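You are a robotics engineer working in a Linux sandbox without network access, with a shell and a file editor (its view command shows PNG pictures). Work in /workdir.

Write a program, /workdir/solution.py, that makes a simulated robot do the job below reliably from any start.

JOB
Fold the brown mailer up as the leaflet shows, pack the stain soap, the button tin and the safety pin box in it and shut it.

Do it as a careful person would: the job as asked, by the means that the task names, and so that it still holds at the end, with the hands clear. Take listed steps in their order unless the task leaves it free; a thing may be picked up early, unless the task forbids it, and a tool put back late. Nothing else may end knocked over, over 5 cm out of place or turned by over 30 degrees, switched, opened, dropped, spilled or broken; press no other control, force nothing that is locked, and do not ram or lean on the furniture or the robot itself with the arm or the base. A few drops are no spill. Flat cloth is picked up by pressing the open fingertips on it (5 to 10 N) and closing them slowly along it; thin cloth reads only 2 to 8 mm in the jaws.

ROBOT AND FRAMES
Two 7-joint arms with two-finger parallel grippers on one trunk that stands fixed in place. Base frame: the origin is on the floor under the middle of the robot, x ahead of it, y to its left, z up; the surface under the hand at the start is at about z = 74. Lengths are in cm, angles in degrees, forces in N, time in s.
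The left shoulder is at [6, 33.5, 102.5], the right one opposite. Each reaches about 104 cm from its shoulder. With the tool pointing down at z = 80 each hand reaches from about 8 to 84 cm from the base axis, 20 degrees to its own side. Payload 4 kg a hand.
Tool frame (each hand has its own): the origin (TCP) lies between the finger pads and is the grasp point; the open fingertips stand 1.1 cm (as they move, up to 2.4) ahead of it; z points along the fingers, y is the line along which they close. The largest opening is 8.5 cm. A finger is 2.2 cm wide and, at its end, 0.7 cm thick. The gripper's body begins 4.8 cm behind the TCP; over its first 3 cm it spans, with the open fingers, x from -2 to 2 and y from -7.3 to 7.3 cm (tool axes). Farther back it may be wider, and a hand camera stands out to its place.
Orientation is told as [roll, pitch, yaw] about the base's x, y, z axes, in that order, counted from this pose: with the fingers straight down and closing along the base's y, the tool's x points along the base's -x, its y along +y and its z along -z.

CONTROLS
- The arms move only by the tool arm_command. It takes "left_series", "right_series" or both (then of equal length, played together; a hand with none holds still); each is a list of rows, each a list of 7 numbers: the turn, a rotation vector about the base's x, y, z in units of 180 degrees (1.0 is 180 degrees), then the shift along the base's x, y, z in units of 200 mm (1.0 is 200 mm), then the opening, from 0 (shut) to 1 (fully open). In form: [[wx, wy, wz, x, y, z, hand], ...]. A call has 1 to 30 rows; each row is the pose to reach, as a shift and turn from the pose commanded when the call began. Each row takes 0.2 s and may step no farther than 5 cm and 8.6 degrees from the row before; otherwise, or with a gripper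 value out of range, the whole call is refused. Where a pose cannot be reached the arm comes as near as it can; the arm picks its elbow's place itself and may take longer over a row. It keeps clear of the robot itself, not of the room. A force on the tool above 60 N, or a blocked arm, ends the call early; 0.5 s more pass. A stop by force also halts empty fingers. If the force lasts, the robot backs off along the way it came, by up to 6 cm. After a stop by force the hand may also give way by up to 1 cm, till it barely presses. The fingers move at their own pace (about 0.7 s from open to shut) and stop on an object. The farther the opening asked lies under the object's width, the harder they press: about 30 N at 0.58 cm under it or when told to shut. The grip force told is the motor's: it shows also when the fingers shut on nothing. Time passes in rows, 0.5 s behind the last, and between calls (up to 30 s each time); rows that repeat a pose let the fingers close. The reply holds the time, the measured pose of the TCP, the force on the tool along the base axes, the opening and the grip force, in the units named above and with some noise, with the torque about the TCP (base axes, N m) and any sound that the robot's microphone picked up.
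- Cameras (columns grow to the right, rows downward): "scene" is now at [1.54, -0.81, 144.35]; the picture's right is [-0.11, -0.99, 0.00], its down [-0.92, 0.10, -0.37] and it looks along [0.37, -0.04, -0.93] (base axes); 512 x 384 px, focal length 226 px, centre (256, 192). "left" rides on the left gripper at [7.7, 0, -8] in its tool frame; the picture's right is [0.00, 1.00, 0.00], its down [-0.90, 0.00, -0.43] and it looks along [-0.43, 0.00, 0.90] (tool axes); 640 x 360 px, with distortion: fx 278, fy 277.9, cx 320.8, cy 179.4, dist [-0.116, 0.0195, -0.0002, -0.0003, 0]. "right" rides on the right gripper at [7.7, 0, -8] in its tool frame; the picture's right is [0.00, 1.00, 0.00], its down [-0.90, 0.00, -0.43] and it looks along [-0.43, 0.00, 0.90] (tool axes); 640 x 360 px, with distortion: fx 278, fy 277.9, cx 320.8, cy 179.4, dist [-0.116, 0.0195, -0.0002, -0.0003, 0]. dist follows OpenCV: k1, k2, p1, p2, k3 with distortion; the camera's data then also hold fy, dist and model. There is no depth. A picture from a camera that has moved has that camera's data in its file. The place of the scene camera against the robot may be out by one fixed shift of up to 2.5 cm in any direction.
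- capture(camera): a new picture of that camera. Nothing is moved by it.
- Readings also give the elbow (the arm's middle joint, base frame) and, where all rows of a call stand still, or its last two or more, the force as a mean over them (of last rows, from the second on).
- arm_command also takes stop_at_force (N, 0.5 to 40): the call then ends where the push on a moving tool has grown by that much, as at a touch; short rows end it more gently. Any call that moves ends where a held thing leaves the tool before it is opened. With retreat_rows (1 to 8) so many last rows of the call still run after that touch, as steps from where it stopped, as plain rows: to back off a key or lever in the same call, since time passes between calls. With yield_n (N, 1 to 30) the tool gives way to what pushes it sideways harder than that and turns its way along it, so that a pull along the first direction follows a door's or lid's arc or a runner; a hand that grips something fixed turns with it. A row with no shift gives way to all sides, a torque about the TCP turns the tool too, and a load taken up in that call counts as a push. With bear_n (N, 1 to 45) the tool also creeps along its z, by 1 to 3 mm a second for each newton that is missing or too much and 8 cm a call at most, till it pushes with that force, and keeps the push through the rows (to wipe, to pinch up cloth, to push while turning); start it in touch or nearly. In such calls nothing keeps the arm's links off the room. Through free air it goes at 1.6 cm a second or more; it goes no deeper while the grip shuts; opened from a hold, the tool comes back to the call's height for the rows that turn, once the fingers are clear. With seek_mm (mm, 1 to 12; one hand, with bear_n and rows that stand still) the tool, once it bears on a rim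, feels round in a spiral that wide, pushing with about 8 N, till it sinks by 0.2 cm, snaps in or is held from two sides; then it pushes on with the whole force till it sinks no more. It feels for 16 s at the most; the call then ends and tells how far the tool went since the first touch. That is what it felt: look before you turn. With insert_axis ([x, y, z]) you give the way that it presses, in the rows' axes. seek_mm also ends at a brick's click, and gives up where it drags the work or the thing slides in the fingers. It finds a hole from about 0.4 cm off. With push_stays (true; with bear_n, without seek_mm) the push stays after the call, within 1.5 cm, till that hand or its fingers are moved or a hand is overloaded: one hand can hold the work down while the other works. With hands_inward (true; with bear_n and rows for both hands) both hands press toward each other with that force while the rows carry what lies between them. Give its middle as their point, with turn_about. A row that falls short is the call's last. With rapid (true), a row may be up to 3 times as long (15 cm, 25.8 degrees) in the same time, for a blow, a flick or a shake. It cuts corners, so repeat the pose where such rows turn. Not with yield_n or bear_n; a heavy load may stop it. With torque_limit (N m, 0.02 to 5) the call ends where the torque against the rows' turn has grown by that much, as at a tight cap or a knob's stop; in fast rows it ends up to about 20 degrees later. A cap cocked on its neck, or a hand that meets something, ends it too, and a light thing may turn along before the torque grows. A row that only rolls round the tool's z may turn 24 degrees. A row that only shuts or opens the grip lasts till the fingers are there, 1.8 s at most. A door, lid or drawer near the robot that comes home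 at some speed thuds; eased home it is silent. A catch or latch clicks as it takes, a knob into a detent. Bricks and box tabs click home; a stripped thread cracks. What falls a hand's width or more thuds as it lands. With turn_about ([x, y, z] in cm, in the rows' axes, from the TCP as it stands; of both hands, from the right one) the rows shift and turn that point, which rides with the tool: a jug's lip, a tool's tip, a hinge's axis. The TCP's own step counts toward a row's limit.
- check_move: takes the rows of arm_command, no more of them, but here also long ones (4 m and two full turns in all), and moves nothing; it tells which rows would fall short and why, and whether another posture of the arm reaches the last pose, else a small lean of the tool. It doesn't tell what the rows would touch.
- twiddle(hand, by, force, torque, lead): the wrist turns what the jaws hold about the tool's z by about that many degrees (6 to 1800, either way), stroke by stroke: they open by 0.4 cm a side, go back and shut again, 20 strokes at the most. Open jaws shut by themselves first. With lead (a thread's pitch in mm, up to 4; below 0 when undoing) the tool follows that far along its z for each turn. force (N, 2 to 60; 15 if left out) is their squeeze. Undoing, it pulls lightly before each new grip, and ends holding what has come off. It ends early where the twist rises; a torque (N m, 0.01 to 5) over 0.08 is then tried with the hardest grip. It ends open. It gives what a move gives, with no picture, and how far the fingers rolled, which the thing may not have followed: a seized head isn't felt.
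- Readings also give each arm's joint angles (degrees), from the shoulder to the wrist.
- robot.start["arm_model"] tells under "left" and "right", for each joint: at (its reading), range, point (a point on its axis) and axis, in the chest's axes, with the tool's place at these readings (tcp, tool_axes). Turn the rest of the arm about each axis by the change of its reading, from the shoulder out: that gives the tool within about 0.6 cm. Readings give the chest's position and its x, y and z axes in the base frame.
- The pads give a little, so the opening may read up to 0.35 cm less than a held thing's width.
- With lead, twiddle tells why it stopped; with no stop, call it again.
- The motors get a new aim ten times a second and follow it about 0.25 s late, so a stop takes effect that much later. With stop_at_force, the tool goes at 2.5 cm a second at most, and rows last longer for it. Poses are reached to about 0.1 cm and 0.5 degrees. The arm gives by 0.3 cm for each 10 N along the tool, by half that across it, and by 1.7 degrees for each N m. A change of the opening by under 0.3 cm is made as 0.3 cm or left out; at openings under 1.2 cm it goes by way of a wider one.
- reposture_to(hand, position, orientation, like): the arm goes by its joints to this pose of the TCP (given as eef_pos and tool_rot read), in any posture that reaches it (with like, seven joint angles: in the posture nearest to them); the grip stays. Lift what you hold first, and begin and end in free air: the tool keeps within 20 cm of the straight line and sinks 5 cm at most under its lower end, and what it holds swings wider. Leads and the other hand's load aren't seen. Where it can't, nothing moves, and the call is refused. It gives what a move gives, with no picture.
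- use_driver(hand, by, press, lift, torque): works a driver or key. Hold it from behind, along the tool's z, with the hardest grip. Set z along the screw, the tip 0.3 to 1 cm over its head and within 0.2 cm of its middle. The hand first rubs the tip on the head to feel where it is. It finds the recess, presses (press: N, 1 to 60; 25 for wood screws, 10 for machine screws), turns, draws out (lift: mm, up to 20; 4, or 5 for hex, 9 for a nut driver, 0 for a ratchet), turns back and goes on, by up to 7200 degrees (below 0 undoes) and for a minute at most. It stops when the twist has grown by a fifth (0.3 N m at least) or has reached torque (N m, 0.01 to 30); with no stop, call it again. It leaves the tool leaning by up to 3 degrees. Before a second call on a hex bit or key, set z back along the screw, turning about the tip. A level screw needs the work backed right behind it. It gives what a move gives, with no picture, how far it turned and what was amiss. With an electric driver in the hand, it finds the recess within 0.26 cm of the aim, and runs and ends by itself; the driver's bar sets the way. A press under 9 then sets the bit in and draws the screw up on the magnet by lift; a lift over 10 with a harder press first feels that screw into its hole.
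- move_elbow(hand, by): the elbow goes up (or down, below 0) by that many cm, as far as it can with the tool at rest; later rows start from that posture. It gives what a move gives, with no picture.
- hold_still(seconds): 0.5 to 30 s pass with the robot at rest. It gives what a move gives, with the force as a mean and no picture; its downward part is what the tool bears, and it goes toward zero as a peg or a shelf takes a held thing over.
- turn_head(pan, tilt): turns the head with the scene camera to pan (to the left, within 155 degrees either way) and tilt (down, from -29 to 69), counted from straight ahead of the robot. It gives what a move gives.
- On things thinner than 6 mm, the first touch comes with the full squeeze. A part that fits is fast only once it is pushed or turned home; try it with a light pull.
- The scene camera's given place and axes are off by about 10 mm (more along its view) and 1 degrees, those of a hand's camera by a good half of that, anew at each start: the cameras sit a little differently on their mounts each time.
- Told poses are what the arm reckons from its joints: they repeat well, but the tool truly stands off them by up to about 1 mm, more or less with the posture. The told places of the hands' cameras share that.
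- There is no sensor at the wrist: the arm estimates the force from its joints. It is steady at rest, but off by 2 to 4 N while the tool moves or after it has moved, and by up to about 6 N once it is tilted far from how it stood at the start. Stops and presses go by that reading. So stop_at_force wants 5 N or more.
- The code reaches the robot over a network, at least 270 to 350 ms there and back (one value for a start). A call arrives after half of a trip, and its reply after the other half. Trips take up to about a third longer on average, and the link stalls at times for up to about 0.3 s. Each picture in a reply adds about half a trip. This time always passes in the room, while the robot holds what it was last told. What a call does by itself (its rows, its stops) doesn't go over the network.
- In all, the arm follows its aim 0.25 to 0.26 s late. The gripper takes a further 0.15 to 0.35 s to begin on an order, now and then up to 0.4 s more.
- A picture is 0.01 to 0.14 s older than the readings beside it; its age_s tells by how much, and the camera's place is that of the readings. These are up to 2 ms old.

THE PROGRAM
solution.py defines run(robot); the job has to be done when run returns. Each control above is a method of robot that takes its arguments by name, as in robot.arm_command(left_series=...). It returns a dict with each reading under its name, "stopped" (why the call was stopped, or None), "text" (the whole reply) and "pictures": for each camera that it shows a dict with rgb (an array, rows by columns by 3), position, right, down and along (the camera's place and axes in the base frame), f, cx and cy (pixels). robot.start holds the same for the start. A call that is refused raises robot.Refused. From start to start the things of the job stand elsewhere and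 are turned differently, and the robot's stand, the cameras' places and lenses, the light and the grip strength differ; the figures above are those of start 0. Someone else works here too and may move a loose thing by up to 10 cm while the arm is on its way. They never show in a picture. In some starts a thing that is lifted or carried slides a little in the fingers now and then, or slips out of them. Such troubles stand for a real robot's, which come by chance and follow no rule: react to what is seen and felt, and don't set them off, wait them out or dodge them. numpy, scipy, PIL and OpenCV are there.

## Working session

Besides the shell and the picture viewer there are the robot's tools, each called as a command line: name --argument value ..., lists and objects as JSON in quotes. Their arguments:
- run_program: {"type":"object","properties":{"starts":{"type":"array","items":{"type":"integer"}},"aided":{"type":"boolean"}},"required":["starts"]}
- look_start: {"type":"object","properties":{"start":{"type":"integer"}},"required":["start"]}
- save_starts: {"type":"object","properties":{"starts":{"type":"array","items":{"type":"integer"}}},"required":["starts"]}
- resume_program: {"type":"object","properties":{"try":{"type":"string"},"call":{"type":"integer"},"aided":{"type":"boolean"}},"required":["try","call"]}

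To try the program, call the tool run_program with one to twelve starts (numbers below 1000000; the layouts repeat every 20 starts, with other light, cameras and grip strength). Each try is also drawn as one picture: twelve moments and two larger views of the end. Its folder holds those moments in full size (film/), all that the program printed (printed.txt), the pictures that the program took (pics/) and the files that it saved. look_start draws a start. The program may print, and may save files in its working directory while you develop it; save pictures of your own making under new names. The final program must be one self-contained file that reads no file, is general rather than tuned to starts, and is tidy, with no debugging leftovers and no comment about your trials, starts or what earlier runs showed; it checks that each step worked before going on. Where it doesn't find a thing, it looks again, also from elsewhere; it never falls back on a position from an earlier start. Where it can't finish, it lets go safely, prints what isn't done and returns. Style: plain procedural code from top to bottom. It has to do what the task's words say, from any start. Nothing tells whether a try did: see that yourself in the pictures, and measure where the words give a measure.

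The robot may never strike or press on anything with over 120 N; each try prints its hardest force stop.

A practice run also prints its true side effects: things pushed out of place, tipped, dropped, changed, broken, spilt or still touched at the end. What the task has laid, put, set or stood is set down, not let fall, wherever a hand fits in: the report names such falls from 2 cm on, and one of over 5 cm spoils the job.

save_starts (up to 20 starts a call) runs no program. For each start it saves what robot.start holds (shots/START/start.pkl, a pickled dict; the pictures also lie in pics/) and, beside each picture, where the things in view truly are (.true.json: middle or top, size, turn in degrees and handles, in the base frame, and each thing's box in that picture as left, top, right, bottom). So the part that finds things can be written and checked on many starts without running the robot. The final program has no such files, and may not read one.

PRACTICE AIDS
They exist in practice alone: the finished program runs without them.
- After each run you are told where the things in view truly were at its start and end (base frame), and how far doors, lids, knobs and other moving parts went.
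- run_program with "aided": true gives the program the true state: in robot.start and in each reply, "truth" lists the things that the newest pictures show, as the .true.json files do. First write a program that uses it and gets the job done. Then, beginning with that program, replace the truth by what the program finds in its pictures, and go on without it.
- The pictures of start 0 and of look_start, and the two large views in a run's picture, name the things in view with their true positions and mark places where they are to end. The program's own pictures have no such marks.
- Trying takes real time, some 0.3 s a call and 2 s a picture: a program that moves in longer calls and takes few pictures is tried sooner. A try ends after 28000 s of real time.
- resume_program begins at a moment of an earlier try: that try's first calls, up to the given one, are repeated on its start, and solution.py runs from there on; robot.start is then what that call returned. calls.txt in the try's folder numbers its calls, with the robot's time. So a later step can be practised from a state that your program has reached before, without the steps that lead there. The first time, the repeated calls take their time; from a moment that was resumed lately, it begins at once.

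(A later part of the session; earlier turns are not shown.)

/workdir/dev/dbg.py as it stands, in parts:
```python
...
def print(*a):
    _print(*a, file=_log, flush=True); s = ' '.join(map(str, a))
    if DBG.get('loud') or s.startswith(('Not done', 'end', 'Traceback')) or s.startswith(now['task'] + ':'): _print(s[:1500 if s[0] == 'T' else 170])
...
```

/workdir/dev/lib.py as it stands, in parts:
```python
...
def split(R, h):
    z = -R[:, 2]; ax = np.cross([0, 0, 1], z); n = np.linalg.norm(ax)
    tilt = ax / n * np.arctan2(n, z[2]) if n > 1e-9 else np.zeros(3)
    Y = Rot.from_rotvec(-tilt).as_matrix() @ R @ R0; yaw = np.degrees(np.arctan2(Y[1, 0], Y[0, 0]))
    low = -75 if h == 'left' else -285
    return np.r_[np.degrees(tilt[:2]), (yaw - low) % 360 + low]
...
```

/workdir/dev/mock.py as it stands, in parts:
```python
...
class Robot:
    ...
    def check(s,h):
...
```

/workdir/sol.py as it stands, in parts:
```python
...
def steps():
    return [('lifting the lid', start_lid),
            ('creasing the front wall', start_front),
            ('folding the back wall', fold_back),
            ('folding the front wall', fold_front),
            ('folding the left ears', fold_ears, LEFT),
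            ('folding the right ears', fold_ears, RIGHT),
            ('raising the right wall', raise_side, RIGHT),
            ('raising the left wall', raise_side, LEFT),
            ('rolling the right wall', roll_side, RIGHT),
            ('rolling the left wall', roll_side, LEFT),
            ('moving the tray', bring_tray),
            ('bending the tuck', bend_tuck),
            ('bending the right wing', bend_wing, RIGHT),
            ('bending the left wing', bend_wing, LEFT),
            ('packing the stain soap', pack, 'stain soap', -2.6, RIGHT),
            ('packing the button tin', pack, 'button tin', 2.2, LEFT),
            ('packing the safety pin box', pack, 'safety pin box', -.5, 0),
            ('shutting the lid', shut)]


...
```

```bash
cd /workdir && cp -r src src_078
ls runs/078_start37; cut -c1-130 runs/078_start37/log.txt | sed -n '1,200p' | grep -v "^    [0-9]* l\[[^]]*2[01]\.[0-9 ]*\]" | head -120
```

```text
calls.txt
film
film.png
log.txt
pics
printed.txt
solution.py
state_23.pkl
  survey [23] 36.9 14.8 -22.4 err -0.09 0.04 -0.4 sh0.96  |
  edge 19.25
lifting the lid @23 t=57
    27 l[ 0.19 12.7   2.79]F[ 1 -1  0] r[  0.15 -12.83   2.76]F[-1 -1  0]  box[ 0.1 -0. ]0
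    29 l[ 0.02 12.44  0.5 ]F[-2 -1 17] r[  0.01 -12.46   0.52]F[-2 -3 16]  box[ 0.1 -0. ]0
    31 l[ 0.94 12.63  0.5 ]F[11  1 21] r[  0.08 -11.99   0.56]F[-1  5 15] lt=1 box[2.9 0.8]-10
    33 l[-0.   12.56  1.5 ]F[ 0 -1  1] r[ -0.02 -12.5    1.56]F[-1  0 -1]  box[2.7 0.6]-9
    34 l[ 0.07 12.44 16.29]F[ 0 -1  1] r[  0.01 -12.53  16.36]F[ 0  0 -1] 
    35 l[ 9.2  22.02 19.77]F[-1  0 -1] r[  9.2  -22.01  19.77]F[-1 -1  0] 
  [37] 32.3 12.7 -5.4 err -0.08 0.02 -1.4 sh0.98  |
    41 l[ 0.15 12.79  2.78]F[1 0 1] r[  0.09 -12.82   2.77]F[-1 -1  0]  box[ 0.1 -0. ]1
    43 l[ 0.03 12.49  0.52]F[-1 -1 21] r[  0.02 -12.52   0.54]F[-4 -2 17]  box[ 0.1 -0. ]1
    45 l[ 0.85 12.59  0.51]F[11  1 22] r[ -0.07 -12.13   0.55]F[-4  3 17]  box[1.6 0.4]-6
    47 l[-0.02 12.53  1.5 ]F[ 1 -1  0] r[  0.08 -12.49   1.54]F[ 1 -1 -1]  box[1.4 0.3]-6
    48 l[-0.03 12.43 16.3 ]F[ 0 -1  1] r[ -0.   -12.53  16.25]F[ 1  1 -1] 
    49 l[ 8.51 22.06 19.75]F[ 0 -1  0] r[  8.54 -22.    19.7 ]F[-1  2  1] 
  [51] 31.9 12.5 -3.4 err 0.02 -0.06 -0.4 sh0.98  |
    56 r[ 6.06 -3.35  2.45]F[-2  0 -2]  box[-0.   0.1]0
    58 r[ 5.87 -3.18  0.64]F[-3 -4 16]  box[-0.   0.1]0
    60 r[ 5.84 -3.18  0.6 ]F[-4 -5 18]  box[0.1 0.1]0
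    62 l[30.52 -4.06  1.04]F[-1 -2  0] r[ 5.72 -3.22  0.52]F[-5 -5 18]  box[0.1 0.1]0
    64 l[30.52 -3.98  0.01]F[-1  1  5] r[ 5.73 -3.15  0.53]F[-5 -5 17]  box[0.2 0.2]1
    66 l[30.52 -3.98  0.01]F[0 0 2] r[ 5.76 -3.15  0.51]F[-5 -5 16]  box[0.2 0.2]1
    68 l[29.87 -3.83  0.19]F[ 9 -1  0] r[ 5.7  -3.07  0.51]F[-6 -3 16]  box[0.1 0.2]1
    70 l[30.82 -4.06  0.37]F[0 0 1] T=1 box[0.1 0.2]1
    72 l[30.91 -3.99  0.01]F[ 0 -1  2]  box[0.1 0.2]1
    74 l[27.63 -3.99  7.57]F[ 0 -1  0]  box[-0.3  0.2]1
    76 l[27.45 -3.97  7.85]F[ 1 -1 -1]  box[-0.3  0.2]1
    78 l[30.65 -4.03  0.  ]F[0 0 2]  box[-0.3  0.2]1
    80 r[ 5.83 -2.99 10.5 ]F[-1  1  0]  box[-0.3  0.2]1
    82 r[-1.29 -0.89  2.62]F[0 0 1]  box[-0.3  0.2]1
    84 r[-1.14 -0.84  0.85]F[0 0 1]  box[-0.3  0.2]1
    86 r[-1.14 -0.83  0.81]F[-1 -3 10]  box[-0.3  0.2]1
    88 r[-1.14 -0.8   0.78]F[-3 -5 22]  box[-0.3  0.2]1
    90 r[-1.13 -0.79  0.77]F[-4 -6 24]  box[-0.3  0.2]1
    92 l[31.01  0.    0.12]F[ 1 -1  1] r[-1.13 -0.78  0.77]F[-4 -5 24]  box[-0.3  0.2]1
    94 l[29.5   0.04  0.11]F[ 2 -1  1] r[-1.13 -0.78  0.77]F[-3 -5 24]  box[-0.3  0.2]1
    96 l[ 4.7   0.01 18.79]F[2 0 0] r[-1.15 -0.75  0.77]F[-4 -5 24]  box[-0.3  0.2]1
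    98 l[18.02 10.02 24.04]F[ 0 -2  1] r[-1.14 -0.74  0.78]F[-3 -4 23]  box[-0.3  0.2]1
    100 l[ 7.07 21.99 19.76]F[ 0 -1  0] r[-1.15 -0.73  0.76]F[-2 -4 24]  box[-0.3  0.2]1
    102 r[-1.12 -0.88  8.54]F[0 0 0]  box[-0.3  0.2]1
    104 r[-1.01 -1.06 10.78]F[-1 -1  0]  box[-0.3  0.2]1
    105 r[  5.72 -18.49  18.42]F[ 0 -1  1] 
    106 r[  7.11 -22.04  21.05]F[-1  0  0] 
  [108] 31.6 12.8 -3.1 err -0.01 -0.04 -1.1 sh0.97  | B-2 L16
    113 r[-1.45 -1.22  2.64]F[ 0 -1  0]  box[0. 0.]1
    115 r[-0.97 -0.96  0.8 ]F[-2 -4 14]  box[0. 0.]1
    117 r[-0.98 -0.86  0.88]F[-1 -2 21]  box[0. 0.]1
    119 r[-0.96 -0.76  0.77]F[-2 -6 28]  box[0. 0.]1
    121 l[30.95 -0.09  0.18]F[ 2 -1  0] r[-0.96 -0.75  0.77]F[-2 -5 27] L=14 box[0. 0.]1
    123 l[29.49  0.06  0.19]F[1 0 1] r[-0.96 -0.75  0.77]F[-1 -5 26]  box[0. 0.]1
    125 l[ 4.68 -0.01 18.76]F[ 1 -1  1] r[-0.95 -0.75  0.77]F[-1 -5 26] B=2 box[0. 0.]1
    127 l[17.9  10.01 24.03]F[ 1 -1  0] r[-0.95 -0.73  0.77]F[-1 -4 26]  box[0. 0.]1
    129 l[ 7.46 21.99 19.79]F[ 1 -2  1] r[-0.95 -0.73  0.77]F[-1 -4 26]  box[0. 0.]1
    131 r[-1.07 -1.04  8.5 ]F[-1 -1 -1] L=24 box[0. 0.]1
    133 r[-0.99 -0.97 11.42]F[1 0 1]  box[0. 0.]1
    134 r[  6.02 -18.51  18.51]F[ 0  0 -1] 
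    135 r[  7.36 -21.97  21.09]F[-1  2  0] 
  [137] 31.5 12.8 -3.0 err -0.06 -0.04 -1.0 sh0.98  | B2 L24 T2
    141 r[-1.43 -1.23  2.71]F[0 0 1] T=1 box[0.1 0. ]1
    143 r[-1.04 -0.96  0.79]F[-2 -2 15]  box[0.1 0. ]1
    145 r[-1.03 -0.95  0.78]F[-3 -5 24]  box[0.1 0. ]1
    147 l[31.03 -0.06  0.14]F[ 0 -1  1] r[-1.03 -0.93  0.78]F[-3 -5 25]  box[0.1 0. ]1
    149 l[29.51  0.05  0.14]F[ 1 -1  0] r[-1.03 -0.93  0.78]F[-3 -5 24]  box[0.1 0. ]1
    151 l[ 4.69  0.05 18.79]F[0 0 0] r[-1.02 -0.92  0.78]F[-3 -4 24]  box[0.1 0. ]1
    153 l[17.96 10.   24.04]F[ 2 -1  0] r[-1.02 -0.91  0.78]F[-2 -4 24]  box[0.1 0. ]1
    155 l[ 7.53 21.96 19.78]F[ 0 -1  1] r[-1.01 -0.9   0.78]F[-2 -4 24]  box[0.1 0. ]1
    157 r[-0.95 -1.02  8.64]F[0 0 0] L=25 box[0.1 0. ]1
    159 r[-1.05 -0.97 11.64]F[0 0 0]  box[0.1 0. ]1
    160 r[  6.04 -18.53  18.61]F[-1 -1  0] 
    161 r[  7.43 -22.02  20.99]F[-1  1 -1] 
  [163] 31.5 12.8 -3.0 err -0.06 -0.01 -1.0 sh0.98  |
    168 r[-1.45 -1.24  2.74]F[0 0 1]  box[0.1 0. ]1
    170 r[-1.02 -0.89  0.8 ]F[-1 -2 13]  box[0.1 0. ]1
    172 r[-1.02 -0.87  0.77]F[-2 -4 22]  box[0.1 0. ]1
    174 r[-1.03 -0.85  0.76]F[-2 -5 27]  box[0.1 0. ]1
    176 l[31.06  0.03  0.25]F[ 1 -1  1] r[-1.03 -0.82  0.77]F[-3 -5 27]  box[0.1 0. ]1
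    178 l[29.51 -0.04  0.08]F[1 0 0] r[-1.02 -0.81  0.77]F[-2 -5 27]  box[0.1 0. ]1
    180 l[ 4.77 -0.03 18.7 ]F[ 0 -1  0] r[-1.02 -0.79  0.77]F[-2 -5 26]  box[0.1 0. ]1
    182 l[17.94  9.96 23.99]F[ 1 -1  1] r[-1.02 -0.78  0.77]F[-2 -5 26]  box[0.1 0. ]1
    184 l[ 7.47 21.94 19.74]F[ 0 -1  0] r[-1.02 -0.77  0.77]F[-2 -4 27]  box[0.1 0. ]1
    186 r[-1.03 -1.02  9.47]F[-1  0  0] L=26 box[0.1 0. ]1
    188 r[-1.05 -1.01 11.41]F[ 2  0 -1]  box[0.1 0. ]1
    189 r[  6.06 -18.53  18.5 ]F[-2  0  0] 
    190 r[  7.44 -21.93  21.02]F[ 0 -1 -1] 
  [192] 31.6 12.8 -3.0 err -0.04 0.02 -1.0 sh0.98  |
    194 r[  7.42 -21.97  21.01]F[ 0 -1  0] 
Not done, from lifting the lid on: it failed four times
end @194 t=399
```

```bash
cd /workdir && for s in 20 26 29 34; do echo == $s; grep -v "^    [0-9]" runs/078_start$s/log.txt | grep -v "soap:\|tin:\|box:" | sed 's/ err [-0-9. ]*sh/ sh/; s/@.*t=/t/' | cut -c1-125 | awk '/^[a-zN]/{printf "\n%s", $0; next}{printf "%s", $0}' | sed 's/folding the //; s/  */ /g'; done
```

```text
== 20
 survey [22] 33.7 11.9 -25.9 sh0.95 | edge 19.75
lifting the lid t53 [37] 32.4 13.0 -6.5 sh0.97 | [51] 31.7 12.5 -2.7 sh0.97 | [106] 31.8 12.6 -2.2 sh0.91 | B35 L15
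creasing the front wall t200 [131] 31.8 12.6 -2.0 sh0.92 | F16 B33 L13
back wall t248 [158] 31.7 12.8 -2.1 sh0.95 L=-18(-11) | B72 L-11 T-2
front wall t322 [172] 39.1 15.4 -0.3 sh0.94 | B66 L-16 T1 [196] 39.2 15.4 -0.3 sh0.94 | F80
left ears t407 [231] 39.2 15.5 -0.3 sh0.94 lfe=88(83) lbe=86 | F72 B70 lfe83 lbe83
right ears t488 [262] 39.3 15.5 -0.4 sh0.94 rfe=87 rbe=86 | rfe83 rbe83
raising the right wall t565 [299] 39.5 15.9 -0.3 sh0.94 ro=36 rt=37 | lbe80 ro37 rt34 ri3
raising the left wall t632 [336] 39.6 16.2 -0.6 sh0.94 lo=40 lt=35 | lfe81 lo40 lt34 li3 rbe81 ro36
rolling the right wall t713 [366] None heard: click, click [370] 39.6 16.9 -0.6 sh0.94 lo=34 ro=90 rt=83(88) ri=96(92) | F87 B87 L-18 lo35 lt32 li1 rfe90 rbe90 ro89 rt88 ri92
rolling the left wall t790 [394] None heard: click, click [398] 39.9 17.2 0.2 sh0.92 lbe=90 lo=90 lt=89 li=90 rbe=90 | B90 T4 lfe90 lbe90 lo91 lt88 li92 ro85
moving the tray t858 [409] 39.8 9.8 -0.2 sh0.94 |
bending the tuck t884 [427] 39.9 9.3 -0.1 sh0.88 rw=-13(0) | T72 lo84 ro92
bending the right wing t949 [440] 39.8 9.3 -0.4 sh0.96 T=72 rw=85 | F89 B93 L-23 rw85
bending the left wing t990 [455] 39.8 9.3 -0.8 sh0.96 lw=88(83) | B90 L-17 lw83
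packing the stain soap t1042
packing the button tin t1106
packing the safety pin box t1162
shutting the lid t1205 [564] 39.8 9.0 -0.3 sh0.97 rw=89 | B92 L75 T90 lbe82 lo86 lt85 lw90 rt84 rw90 [584] 39.7 8.8 -0.4 sh0.98 | [603] 39.7 8.8 -0.5 sh0.97 | [622] 39.7 8.8 -0.7 sh0.98 |
Not done, from shutting the lid on: it failed four times
end t1431== 26
 survey [23] 44.2 23.8 -29.8 sh0.96 | edge 24.75
lifting the lid t58 [38] 37.4 25.6 -8.6 sh0.98 | [51] 35.4 24.9 -0.6 sh0.98 | [108] 35.6 25.1 -0.3 sh0.94 | B33 L17
creasing the front wall t210 [133] 35.6 25.1 -0.2 sh0.94 | F15 B30
back wall t259 [164] 35.5 25.2 -0.1 sh0.94 | B73 L-12 T-2
front wall t341 [178] 42.8 28.2 -1.4 sh0.95 | B69 L-15 T0 [202] 42.9 28.2 -1.3 sh0.95 | F80
left ears t430 [237] 43.0 28.3 -1.4 sh0.95 lfe=88(83) lbe=86 | F72 lfe83 lbe83
right ears t512 [268] 43.0 28.3 -1.5 sh0.95 rfe=87 rbe=86 | T2 rfe90 rbe83
raising the right wall t591 [306] 43.2 28.7 -1.2 sh0.94 ro=36 rt=36 | L-17 lbe81 ro36 rt34 ri3
raising the left wall t662 [345] 43.7 27.6 -1.0 sh0.94 lt=43(37) ro=33 | lo7 lt37 li6 ro34 [369] 43.8 28.1 -1.2 sh0.94 lo=7 lt=47(43) | lfe81 lt43 ri2 [393] 43.8 28.2 -1.3 sh0.94 | rbe81 [418] 44.0 28.7 -1.5 sh0.94 |
Not done, from raising the left wall on: it failed four times
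end t898== 29
 survey [23] 39.8 9.0 -16.0 sh0.95 | edge 24.75
lifting the lid t59 [37] 36.1 10.4 -2.9 sh0.98 | [91] 36.2 10.7 -2.5 sh0.96 | B25 L24 T3
creasing the front wall t181 [115] 36.2 10.7 -2.2 sh0.95 | F16 B23
back wall t231 [142] 36.1 10.7 -2.5 sh0.95 | B75 L-6 T-0
front wall t311 [156] 43.1 8.3 1.0 sh0.96 | B69 L-4 [180] 43.3 8.2 1.1 sh0.96 | F80 T-2
left ears t399 [215] 43.4 8.2 1.1 sh0.95 lfe=87 lbe=87 | F73 lfe83 lbe84
right ears t483 [246] 43.4 8.2 1.0 sh0.95 rfe=87 rbe=86 | L-10 rfe84 rbe83
raising the right wall t562 [283] 43.7 8.6 1.5 sh0.91 ro=36 rt=36(84) | B71 T3 lbe81 ro36 rt84 ri5
raising the left wall t633 [324] 43.9 8.3 1.0 sh0.92 lo=34 lt=39(33) rt=36(84) | lfe81 lo35 lt33 li7 rbe80 ro33
rolling the right wall t722 [355] None heard: click, click [359] 43.9 9.1 0.3 sh0.96 rbe=90 ro=90 rt=87 ri=93 | F88 B86 L-8 rfe90 rbe90 ro89 rt88 ri92
rolling the left wall t804 [382] None heard: click, click [391] 44.5 8.3 4.0 sh0.95 lbe=90 lo=90 lt=86 li=93 | B88 L-5 lfe90 lbe90 lo92 lt88 li92
moving the tray t882
bending the tuck t882 [409] 44.3 8.0 3.1 sh0.93 T=75(24) lfe=90 rw=-11(0) | F90 T24 lo90 [426] 44.1 8.0 2.3 sh0.93 T=82(30) rw=-11(0) | L-7 T30 ro91 [444] 44.0 7.9 1.5 sh0.94 T=85(36) rw=-11(0) | T36 [461] 43.8 7.8 0.8 sh0.92 T=87(36) rw=-11(0) | lbe89 rbe88
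Not done, from bending the tuck on: it failed four times
end t1142== 34
 survey [23] 36.8 28.9 2.5 sh0.96 | edge 24.75
lifting the lid t61 [37] 35.4 19.3 -1.2 sh0.97 | [95] 35.5 19.5 -0.9 sh0.92 | B35 L14 T3
creasing the front wall t191 [120] 35.4 19.5 -0.6 sh0.91 | F14 B32 L12
back wall t242 [149] 35.4 19.5 -0.3 sh0.89 | B71 L-11 T-2
front wall t326 [163] 42.7 22.6 -1.5 sh0.94 | B67 L-13 T0 [187] 42.8 22.6 -1.5 sh0.94 | F80
left ears t415 [222] 42.8 22.7 -1.5 sh0.94 lfe=88 lbe=86 | F72 L-15 T3 lfe84 lbe84
right ears t500 [253] 42.9 22.7 -1.5 sh0.94 rfe=86 rbe=86 | rfe83 rbe83
raising the right wall t579 [291] 43.1 23.1 -1.2 sh0.93 ro=36 rt=36 | ro36 rt34 ri3
raising the left wall t652 [328] 43.4 22.6 -1.5 sh0.91 lo=37 lt=37 | T5 lo36 lt36 li4 rbe80 ri1
rolling the right wall t736 [359] None heard: click, click [363] 43.5 23.2 -1.0 sh0.92 rfe=90 ro=90 rt=85 ri=94 | F87 B87 L-17 rfe90 rbe90 ro89 rt88 ri92
rolling the left wall t819 [383] None heard: click, click [392] 44.0 22.8 1.6 sh0.92 lbe=90 lo=90 lt=90 li=89 rbe=90 | B90 T6 lfe90 lbe90 lo89 lt88 li92
moving the tray t890 [403] 43.0 10.9 0.5 sh0.88 B=89 L=-17 | F90 T4 ro90
bending the tuck t917 [421] 43.1 10.8 1.0 sh0.85 T=73(78) rw=-12(0) | L-16 T78 lo87
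bending the right wing t984 [434] 43.1 10.9 1.3 sh0.91 rw=88 | L-18 rw84
bending the left wing t1027 [449] 43.1 10.9 1.5 sh0.92 lw=90(83) | L-17 T75 lbe88 lw83 rw87
packing the stain soap t1077
packing the button tin t1158
packing the safety pin box t1214 [539] 43.1 10.9 1.7 sh0.91 lw=90(76) | lbe82 lt84 lw76 rbe88 rt83 [564] stopped in row 6 (right hand): the held thing left the tool; the commanded pose is now the measured one [571] 43.1 10.8 1.6 sh0.91 lw=90(74) | T73 lw74 rw89
shutting the lid t1384 [618] 43.1 10.8 1.6 sh0.95 L=90(84) | L84 T90 lw90 rt81
end t1458
```

```bash
cd /workdir && for s in 31 24 32; do echo == $s; grep -v "^    [0-9]" runs/078_start$s/log.txt | grep -v "soap:\|tin:\|box:" | sed 's/ err [-0-9. ]*sh/ sh/; s/@.*t=/t/' | cut -c1-125 | awk '/^[a-zN]/{printf "\n%s", $0; next}{printf "%s", $0}' | sed 's/folding the //; s/  */ /g'; done
```

```text
== 31
 survey [22] 46.4 18.6 25.9 sh0.93 | edge 24.75
lifting the lid t55 [37] 36.7 13.7 2.7 sh0.97 | [51] 35.2 14.7 -0.4 sh0.97 | [107] 35.3 14.8 0.1 sh0.91 | B24 L26 T2
creasing the front wall t207 [132] 35.3 14.8 0.2 sh0.92 | F20 B22
back wall t257 [159] 35.2 14.9 0.4 sh0.94 | F18 B75 L-5
front wall t335 [173] 42.8 18.2 -0.7 sh0.96 | B70 T-0 [197] 42.8 18.2 -0.6 sh0.95 | F82
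left ears t425 [232] 42.9 18.3 -0.7 sh0.95 lfe=87(83) lbe=88(83) | F73 B69 lfe83 lbe83
right ears t507 [265] 42.9 18.3 -0.7 sh0.94 rfe=87 rbe=85 | rfe88 rbe83
raising the right wall t587 [302] 43.2 18.7 -0.3 sh0.94 ro=36 rt=36 | B70 lfe81 lbe81 ro37 rt34 ri3
raising the left wall t656 [341] 43.4 18.2 -0.7 sh0.93 lo=33 lt=38(29) ro=34 | L-7 T2 lo35 lt29 li9 ro35
rolling the right wall t738 [371] None heard: click, click [375] 43.4 18.7 -0.7 sh0.95 lt=38(29) ro=90 rt=86 ri=93 | F88 B88 rfe90 rbe90 ro90 rt88 ri92
rolling the left wall t813 [394] None heard: click, click [403] 43.7 18.8 -1.0 sh0.94 lo=90 lt=90 li=90 rbe=90 | lfe90 lbe90 lo92 lt88 li92 ro88
moving the tray t882 [414] 43.0 9.4 -0.6 sh0.90 L=-8 | lo86 ro93
bending the tuck t908 [432] 43.0 9.3 -0.7 sh0.89 T=72(65) rw=-12(0) | F90 T65
bending the right wing t974 [445] 43.0 9.3 -0.9 sh0.95 rw=85 | B90 L-9 rw84
bending the left wing t1016 [460] 43.0 9.1 -1.5 sh0.95 lw=90(83) | lw83
packing the stain soap t1066
packing the button tin t1142
packing the safety pin box t1191
shutting the lid t1255 [575] 42.4 8.9 -2.5 sh0.97 rw=89 | L77 T90 lbe82 lo87 lt83 lw90 ro95 rt82 rw90 [595] 41.1 8.5 -5.5 sh0.97 | B93 [615] 40.1 8.3 -7.4 sh0.97 | B91 [635] 38.9 8.0 -10.9 sh0.97 | lo89 ro97
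Not done, from shutting the lid on: it failed four times
end t1484== 24
 survey [21] 40.2 17.9 -1.5 sh0.96 | edge 19.75
lifting the lid t52 [34] 31.8 14.1 1.7 sh0.98 | [92] 31.7 14.2 2.2 sh0.92 | B34 L14
creasing the front wall t177 [115] 31.6 14.2 2.4 sh0.91 | F15 L12
back wall t224 [142] 31.6 14.3 2.5 sh0.95 L=-18(-12) | B72 L-12
front wall t303 [156] 39.5 17.1 -1.9 sh0.95 | B69 L-15 [180] 39.6 17.1 -1.8 sh0.93 | F81
left ears t391 [215] 39.6 17.2 -1.9 sh0.94 lfe=88(82) lbe=87 | F72 lfe82 lbe83
right ears t474 [248] 39.6 17.2 -1.9 sh0.94 rfe=87 rbe=86 | rfe84 rbe83
raising the right wall t554 [285] 39.8 17.7 -1.8 sh0.90 ro=36 rt=36 | lbe81 ro37 rt34 ri3
raising the left wall t624 [322] 40.0 17.5 -2.2 sh0.90 lo=37 lt=37 | L-17 lfe81 lo37 lt35 li4
rolling the right wall t708 [353] None heard: click, click [357] 40.2 18.2 -1.7 sh0.94 lo=34 ro=90 rt=83(88) ri=96 | F86 B88 L-18 lo36 lt33 rfe90 rbe90 ro89 rt88 ri92
rolling the left wall t791 [360] stopped in row 8 (right hand): the force on the tool passed its limit at 60 N (the readings are from after the 
rolling the left wall: stopped in row 8 (right hand): the force on the tool passed its limit at 60 N (the readings are from a [367] 40.4 18.5 -2.9 sh0.93 rbe=90 | F87 T3 lo33 lt37 li1 [389] None heard: click, click [393] 40.4 18.8 -2.3 sh0.91 lbe=90 lo=90 lt=90 li=90 | B91 L-21 T6 lfe90 lbe90 lo92 lt88 li92 ro85
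moving the tray t886 [404] 39.8 9.5 -0.3 sh0.89 | L-18 lo87 ro91
bending the tuck t914 [422] 39.7 9.3 -0.1 sh0.86 T=73(95) rw=-12(0) | F89 B90 T95 lo85 ro92
bending the right wing t980 [435] 39.7 9.4 0.0 sh0.91 T=73(93) rw=85 | B92 L-22 T93 rw85
bending the left wing t1023 [450] 39.7 9.6 0.0 sh0.91 T=73(91) lw=89(83) | L-18 lo88 lw83
packing the stain soap t1072
packing the button tin t1140
packing the safety pin box t1193
shutting the lid t1248 [563] 39.6 9.7 0.1 sh0.98 L=91(84) rw=89 | L84 T90 lbe82 lo89 lt82 lw90 rbe87 ro88 rt81 rw90
end t1321== 32
 survey [22] 34.3 19.9 6.7 sh0.94 | edge 24.75
lifting the lid t53 [35] 35.5 17.8 -0.5 sh0.97 | [93] 35.2 17.8 -0.4 sh0.98 | B-2 L2 [149] 35.2 18.0 0.1 sh0.94 | B34 L14
creasing the front wall t270 [174] 35.3 18.1 0.2 sh0.95 | F12 B32
back wall t320 [203] 35.2 18.1 0.4 sh0.92 | F10 B73 L-13 T-2
front wall t399 [217] 42.5 18.7 -1.2 sh0.94 | F14 B69 L-16 T1 [241] 42.6 18.7 -1.2 sh0.94 | F80 T3
left ears t485 [274] 42.6 18.8 -1.2 sh0.93 lfe=86 lbe=86 | F73 L-17 lfe84 lbe84
right ears t563 [307] 42.7 18.9 -1.2 sh0.94 rfe=88 rbe=86 | T5 rfe85 rbe84
raising the right wall t641 [344] 42.9 19.4 -1.1 sh0.93 ro=36 rt=37(32) | ro35 rt32 ri7
raising the left wall t710 [381] 43.1 19.1 -1.4 sh0.92 lo=36 lt=36(32) | L-19 lo35 lt32 li8 rfe86 ro33
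rolling the right wall t789 [411] None heard: click, click [415] 43.3 19.6 -0.8 sh0.92 lo=32 ro=90 rt=82(88) ri=98(92) | F87 B87 lo32 li6 rfe89 rbe90 ro90 rt88 ri92
rolling the left wall t866 [435] None heard: click, click [443] 43.5 19.5 0.5 sh0.91 lfe=90 lbe=90 lo=90 lt=89 li=91 rbe=90 | F89 B89 lfe90 lbe90 lo90 lt88 li92
moving the tray t937 [454] 43.0 10.0 0.2 sh0.89 L=-18 | L-17 T3
bending the tuck t964 [472] 43.0 10.0 0.6 sh0.82 rw=-13(0) | T72
bending the right wing t1029 [485] 42.9 10.1 0.8 sh0.89 rw=88(84) | rbe88 rw84
bending the left wing t1071 [500] 42.9 10.1 0.8 sh0.90 T=73 lw=88 | lw85
packing the stain soap t1122
packing the button tin t1190 [559] 42.8 10.0 0.8 sh0.91 | T70 lbe88 rt86
packing the safety pin box t1297
shutting the lid t1344 [636] 42.8 10.3 0.4 sh0.98 L=91(84) | L84 T90 lbe86 lo93 lt83 lw90 rbe87 ro86 rt82 rw90
end t1416
```

```bash
cd /workdir && for s in 20 31 34 24 32; do echo == $s; grep "soap:\|tin:\|box:" runs/078_start$s/log.txt | sed 's/\[[0-9]*\] //; s/: \[[^]]*\]//; s/  */ /g' | cut -c1-150; done; sed -n '/^shutting/,$p' runs/078_start20/log.txt | head -22 | cut -c1-120
```

```text
== 20
 stain soap mis 0.08 err [ 0.26 -0.01 -0.49] 1 tilt 0 box [ 1.17 -2.51 -0.19]
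 stain soap mis 0.12 err [ 0.45 -0.04 -0.77] -0 tilt 0 box [ 1.55 -5.72 -0.47]
 button tin mis 0.05 err [-0.11 0.17 0.07] 71 tilt 0 box [0.9 2.53 0.37]
 button tin mis 0.05 err [-0.1 0.1 0.21] 21 tilt 0 box [1. 5.32 0.51]
 safety pin box mis 0.29 err [-1.44 0.2 2.45] 2 tilt 0
 safety pin box mis 0.06 err [ 0.03 0.08 -0.12] -0 tilt 0 box [ 1.05 -0.27 0.18]
== 31
 stain soap mis 0.09 err [ 0.29 -0. -0.54] -1 tilt 0 box [ 1. -2.58 -0.24]
 stain soap mis 0.24 err [ 0.91 -0.19 -1.67] 0 tilt 0 box [ 1.57 -5.81 -1.37]
 button tin mis 0.05 err [-0.03 0.13 0. ] -50 tilt 0 box [0.87 2.28 0.3 ]
 button tin mis 0.04 err [-0.13 0.03 0.35] 85 tilt 0 box [0.93 5.3 0.65]
 safety pin box mis 0.31 err [-2.16 -0.61 2.77] -1 tilt 0
 safety pin box mis 0.30 err [ 0.1 -1.8 2.65] 0 tilt 0
 safety pin box mis 0.08 err [ 0.26 0.03 -0.36] -0 tilt 0 box [ 0.83 -0.5 -0.06]
== 34
 stain soap mis 0.09 err [ 0.32 -0.23 -0.43] -0 tilt 0 box [ 1.67 -2.78 -0.13]
 stain soap mis 0.09 err [ 0.35 -0.25 -0.49] -0 tilt 0 box [ 1.89 -5.81 -0.19]
 button tin mis 0.12 err [-0.74 -0.32 0.7 ] -33 tilt 0
 button tin mis 0.03 err [-0.14 -0.13 0.3 ] 88 tilt 0 box [0.72 1.99 0.6 ]
 button tin mis 0.05 err [-0.33 -0.25 0.54] -4 tilt 0 box [0.6 4.95 0.84]
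 safety pin box mis 0.26 err [ 0.55 -2.13 2.33] 1 tilt 0
 safety pin box mis 0.27 err [ 0.6 -2.21 2.41] 1 tilt 0
 safety pin box mis 0.28 err [ 0.59 -2.21 2.47] 1 tilt 0
 safety pin box mis 0.27 err [ 0.63 -2.26 2.46] 1 tilt 0
packing the safety pin box: the safety pin box does not stay in one place
 safety pin box: none [46.2, -11.5, 75.7]
 safety pin box mis 0.09 err [ 0.46 -0.56 -0.22] 2 tilt 0
 safety pin box mis 0.28 err [ 0.66 -2.27 2.45] 1 tilt 0
 safety pin box mis 0.28 err [ 0.59 -2.23 2.44] 1 tilt 0
 safety pin box mis 0.27 err [ 0.55 -2.15 2.39] 0 tilt 0
 safety pin box mis 0.20 err [ 0.36 -1.48 1.45] -1 tilt 0
packing the safety pin box: stopped in row 6 (right hand): the held thing left the tool; the commanded pose is now the measured one
 safety pin box mis 0.07 err [ 0.27 -0.12 -0.28] 1 tilt 0 box [ 0.97 -0.58 0.02]
== 24
 stain soap mis 0.09 err [ 0.18 0.02 -0.45] 0 tilt 0 box [ 0.9 -2.49 -0.15]
 stain soap mis 0.11 err [ 0.3 -0.08 -0.74] 1 tilt 0 box [ 1. -5.79 -0.44]
 button tin mis 0.03 err [-0.2 0.09 0.24] -30 tilt 0 box [0.74 2.33 0.54]
 button tin mis 0.04 err [-0.23 0.08 0.39] -60 tilt 0 box [0.93 5.25 0.69]
 safety pin box mis 0.08 err [ 0.24 0.1 -0.46] -1 tilt 0 box [ 1.07 -0.33 -0.16]
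== 32
 stain soap mis 0.04 err [-0.3 -0.64 -0.52] 0 tilt 0
 stain soap mis 0.09 err [ 0.31 -0.17 -0.58] 0 tilt 0 box [ 0.74 -2.92 -0.28]
 stain soap mis 0.10 err [ 0.33 -0.29 -0.54] -0 tilt 0 box [ 0.78 -5.85 -0.24]
packing the button tin: the mailer is not to be seen
 button tin mis 0.16 err [ 0.22 -1.97 1.88] 4 tilt 0
 button tin mis 0.09 err [ 0.14 -0.07 -0.31] -65 tilt 0 box [ 1.14 1.95 -0.01]
 button tin mis 0.07 err [ 0.01 -0.12 0.03] -3 tilt 0 box [1.13 5.08 0.33]
 safety pin box mis 0.06 err [ 0.12 -0.14 -0.19] -0 tilt 0 box [ 0.78 -0.63 0.11]
shutting the lid @540 t=1205
    541 l[ 0.06 21.96 20.99]F[ 0 -1 -2] r[ -0.51 -21.86  20.97]F[0 0 0] 
    542 l[ 0.04 21.98 20.98]F[ 0 -1 -1] r[ -0.04 -22.03  21.02]F[ 0  0 -1] 
    545 l[-2.25 10.21  8.8 ]F[-1  0 -2] 
    546 l[-2.1   9.83  6.51]F[-3 -1 18] 
    547 l[-2.08  9.87  6.49]F[-3  0 17] r[ 3.23  0.52 16.98]F[2 0 0] 
    548 l[-2.08  9.88  6.49]F[-3  0 17] r[-2.04  0.95 11.36]F[0 0 1] 
    549 l[-2.08  9.88  6.49]F[-3  1 17] r[ 3.46  0.96 16.42]F[-1  0 -1] 
    550 l[-2.07  9.88  6.49]F[-3  1 17] r[-2.27 -0.   14.17]F[0 0 0] 
    551 l[-2.1   9.9   6.51]F[-3  1 17] r[-2.23 -0.03 11.5 ]F[1 0 1] 
    552 l[-2.1  9.9  6.5]F[-3  1 17] r[-1.95  0.02 10.23]F[-1 -2  2] 
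    553 l[-2.09  9.9   6.49]F[-3  1 16] r[-2.06 -0.01  8.93]F[ 0 -1  3] 
    554 l[-2.09  9.9   6.49]F[-3  1 16] r[-2.44  0.02  8.03]F[-1  1  2] 
    555 l[-2.1   9.9   6.48]F[-3  1 16] r[-3.49  0.02  8.33]F[ 1 -1  2] 
    556 l[-2.1   9.91  6.48]F[-3  1 16] r[-3.16  0.04  7.2 ]F[ 6 -3 15] 
    558 l[-2.1   9.89  6.48]F[-3  2 16] r[-3.89  0.04 20.29]F[ 0 -1  0] 
    559 l[-2.1   9.89  6.48]F[-3  2 16] r[ -0.02 -22.04  20.23]F[1 0 0] 
    560 l[-2.27 12.2  12.27]F[-1  0 -1] 
    561 l[-2.28 13.26 15.33]F[-1 -1 -1] 
    562 l[ 0.02 21.96 19.93]F[ 0 -2 -1] 
  [564] 39.8 9.0 -0.3 err 0.16 -0.28 -0.3 sh0.97 rw=89 | B92 L75 T90 lbe82 lo86 lt85 lw90 rt84 rw90
    565 l[ 0.02 21.98 20.99]F[-1 -2  0] r[ -0.11 -21.97  20.96]F[1 1 0] 
```

```bash
cd /workdir
python3 - <<'EOF'
import re
def part(s,a,b,hand,n=60):
    t=open(f'/workdir/runs/078_start{s}/log.txt').read(); t=t[t.index(a):]; t=t[:t.index(b,10)] if b in t[10:] else t
    print('==',s,a)
    for l in t.split('\n')[1:n]:
        m=re.search(hand+r'\[[^]]*\]F\[[^]]*\]',l)
        rest=re.sub(r'[lr]\[[^]]*\]F\[[^]]*\]','',l).split()
        if m and (float(m[0].split(']')[0].split()[-1])<14): print(rest[0],re.sub(' +',' ',m[0]),*rest[1:])
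part(26,'raising the left','zzz','l',36)
part(20,'raising the left','rolling','l',36)
part(26,'raising the right','raising the left','r',36)
EOF
sed -n '/^rolling the left/,/^moving/p' runs/078_start24/log.txt | head -8 | cut -c1-140; grep -A3 "^rolling the left wall @" runs/078_start20/log.txt | cut -c1-120
```

```text
== 26 raising the left
319 l[-0.08 24.35 2.28]F[ 1 -1 2] box[ 0.1 -0. ]0
321 l[-0.05 24.38 0.04]F[-2 -1 7] box[ 0.1 -0. ]0
323 l[-0.09 24.36 0.05]F[ 0 -1 1] box[ 0.1 -0. ]0
325 l[-0.06 23.51 0.05]F[1 7 0] box[ 0.1 -0. ]0
327 l[-0.05 24.47 0.04]F[1 0 1] li=1 box[ 0.1 -0. ]-1
329 l[-0.07 21.59 5.74]F[0 6 1] lo=11 lt=21 li=14 box[0.1 0.1]-1
331 l[-0.05 21.47 5.94]F[1 5 0] lt=22 box[0.1 0.1]-1
333 l[-0.03 24.32 0.02]F[2 0 3] lo=0 lt=8 li=1 box[0.2 0.1]-1
335 l[ 0.03 23.45 4.04]F[2 0 1] lt=39 ro=35 box[0.3 0.6]-1
337 l[ 0.09 18.18 1.29]F[-1 1 0] lt=43 li=-0 ro=34 box[ 0.4 -0.4]-1
339 l[-0.02 17.57 1.12]F[-2 4 3] lt=41 li=1 ro=33 box[ 0.5 -1.1]0
359 l[-0.04 23.97 5.31]F[3 0 2] lt=43 li=-0 box[ 0. -0.1]0
361 l[-0.04 17.31 0.97]F[-2 2 0] box[ 0. -0.]0
== 20 raising the left
310 l[ 0.01 24.41 2.23]F[ 1 -1 0] box[0. 0.]0
312 l[ 0.03 24.38 0.01]F[0 0 4] box[0. 0.]0
314 l[ 0.02 24.35 0.01]F[ 0 -1 -1] box[0. 0.]0
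316 l[-0.04 23.54 0. ]F[0 8 0] box[0. 0.]0
318 l[ 0. 24.51 0.03]F[ 1 -1 0] li=1 box[0. 0.1]0
320 l[ 0.05 21.65 5.67]F[1 2 0] lo=8 lt=27 li=15 ro=35 box[0.2 0.3]0
322 l[ 0.07 21.46 5.85]F[1 1 0] lt=29 box[0.2 0.3]0
324 l[-0.01 24.34 0.05]F[ 0 -2 -1] lo=1 lt=12 li=1 box[0.2 0.3]0
326 l[ 0. 23.54 4.01]F[ 0 -2 -1] lo=3 lt=34 box[0.2 0.3]0
328 l[ 0.06 17.37 0.96]F[-1 3 -1] lo=9 lt=39 box[0.2 0.3]0
== 26 raising the right
278 r[ -0.05 -24.39 2.32]F[0 1 1] box[-0. -0.1]-1
280 r[ -0.05 -24.4 0.03]F[-1 0 6] box[-0. -0.1]-1
282 r[ -0.09 -24.43 0.04]F[0 1 2] box[-0. -0.1]-1
284 r[ -0.05 -23.56 0.04]F[ 0 -5 1] box[-0. -0.1]-1
286 r[ -0.06 -24.59 0.02]F[1 1 1] rt=1 ri=1 box[ 0.1 -0.1]-1
288 r[ -0.01 -21.79 5.65]F[ 1 -4 -1] ro=12 rt=16 ri=14 box[ 0.1 -0.1]-1
290 r[ -0.02 -21.63 5.82]F[ 0 -3 -1] rt=18 box[ 0.1 -0. ]-1
292 r[ -0.05 -24.39 0.04]F[0 0 4] ro=-0 rt=5 ri=1 box[ 0.1 -0. ]-1
294 r[ -0.07 -23.48 4.04]F[1 2 2] rt=36 box[ 0.1 -0. ]-1
296 r[ 0.22 -18.15 1.23]F[ 0 -16 7] rt=45 ri=-3 box[0.2 0.4]0
rolling the left wall @357 t=791
    358 l[-0.01 21.93 21.13]F[ 1 -1  0] r[  0.02 -22.06  21.02]F[-2  1 -3] 
   [360] stopped in row 8 (right hand): the force on the tool passed its limit at 60 N (the readings are from after the 
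    360 r[ 0.17 -7.95  7.74]F[-2 -2  3] 
rolling the left wall: stopped in row 8 (right hand): the force on the tool passed its limit at 60 N (the readings are from after the stop);
    361 l[-0.03 21.97 21.05]F[ 0  0 -1] 
    362 r[ 0.13 -7.97  6.6 ]F[-1  0  0] 
    363 r[ 0.14 -7.93 12.65]F[-2 -1 -3] 
rolling the left wall @370 t=790
    371 l[ 0.05 22.   21.06]F[-1 -1  0] r[  0.07 -22.03  20.95]F[ 0  0 -1] 
    374 r[ 0.01 -8.92  3.39]F[-1  2  3] 
    375 l[-2.12 22.14 22.59]F[ 1 -1 -1] 
```

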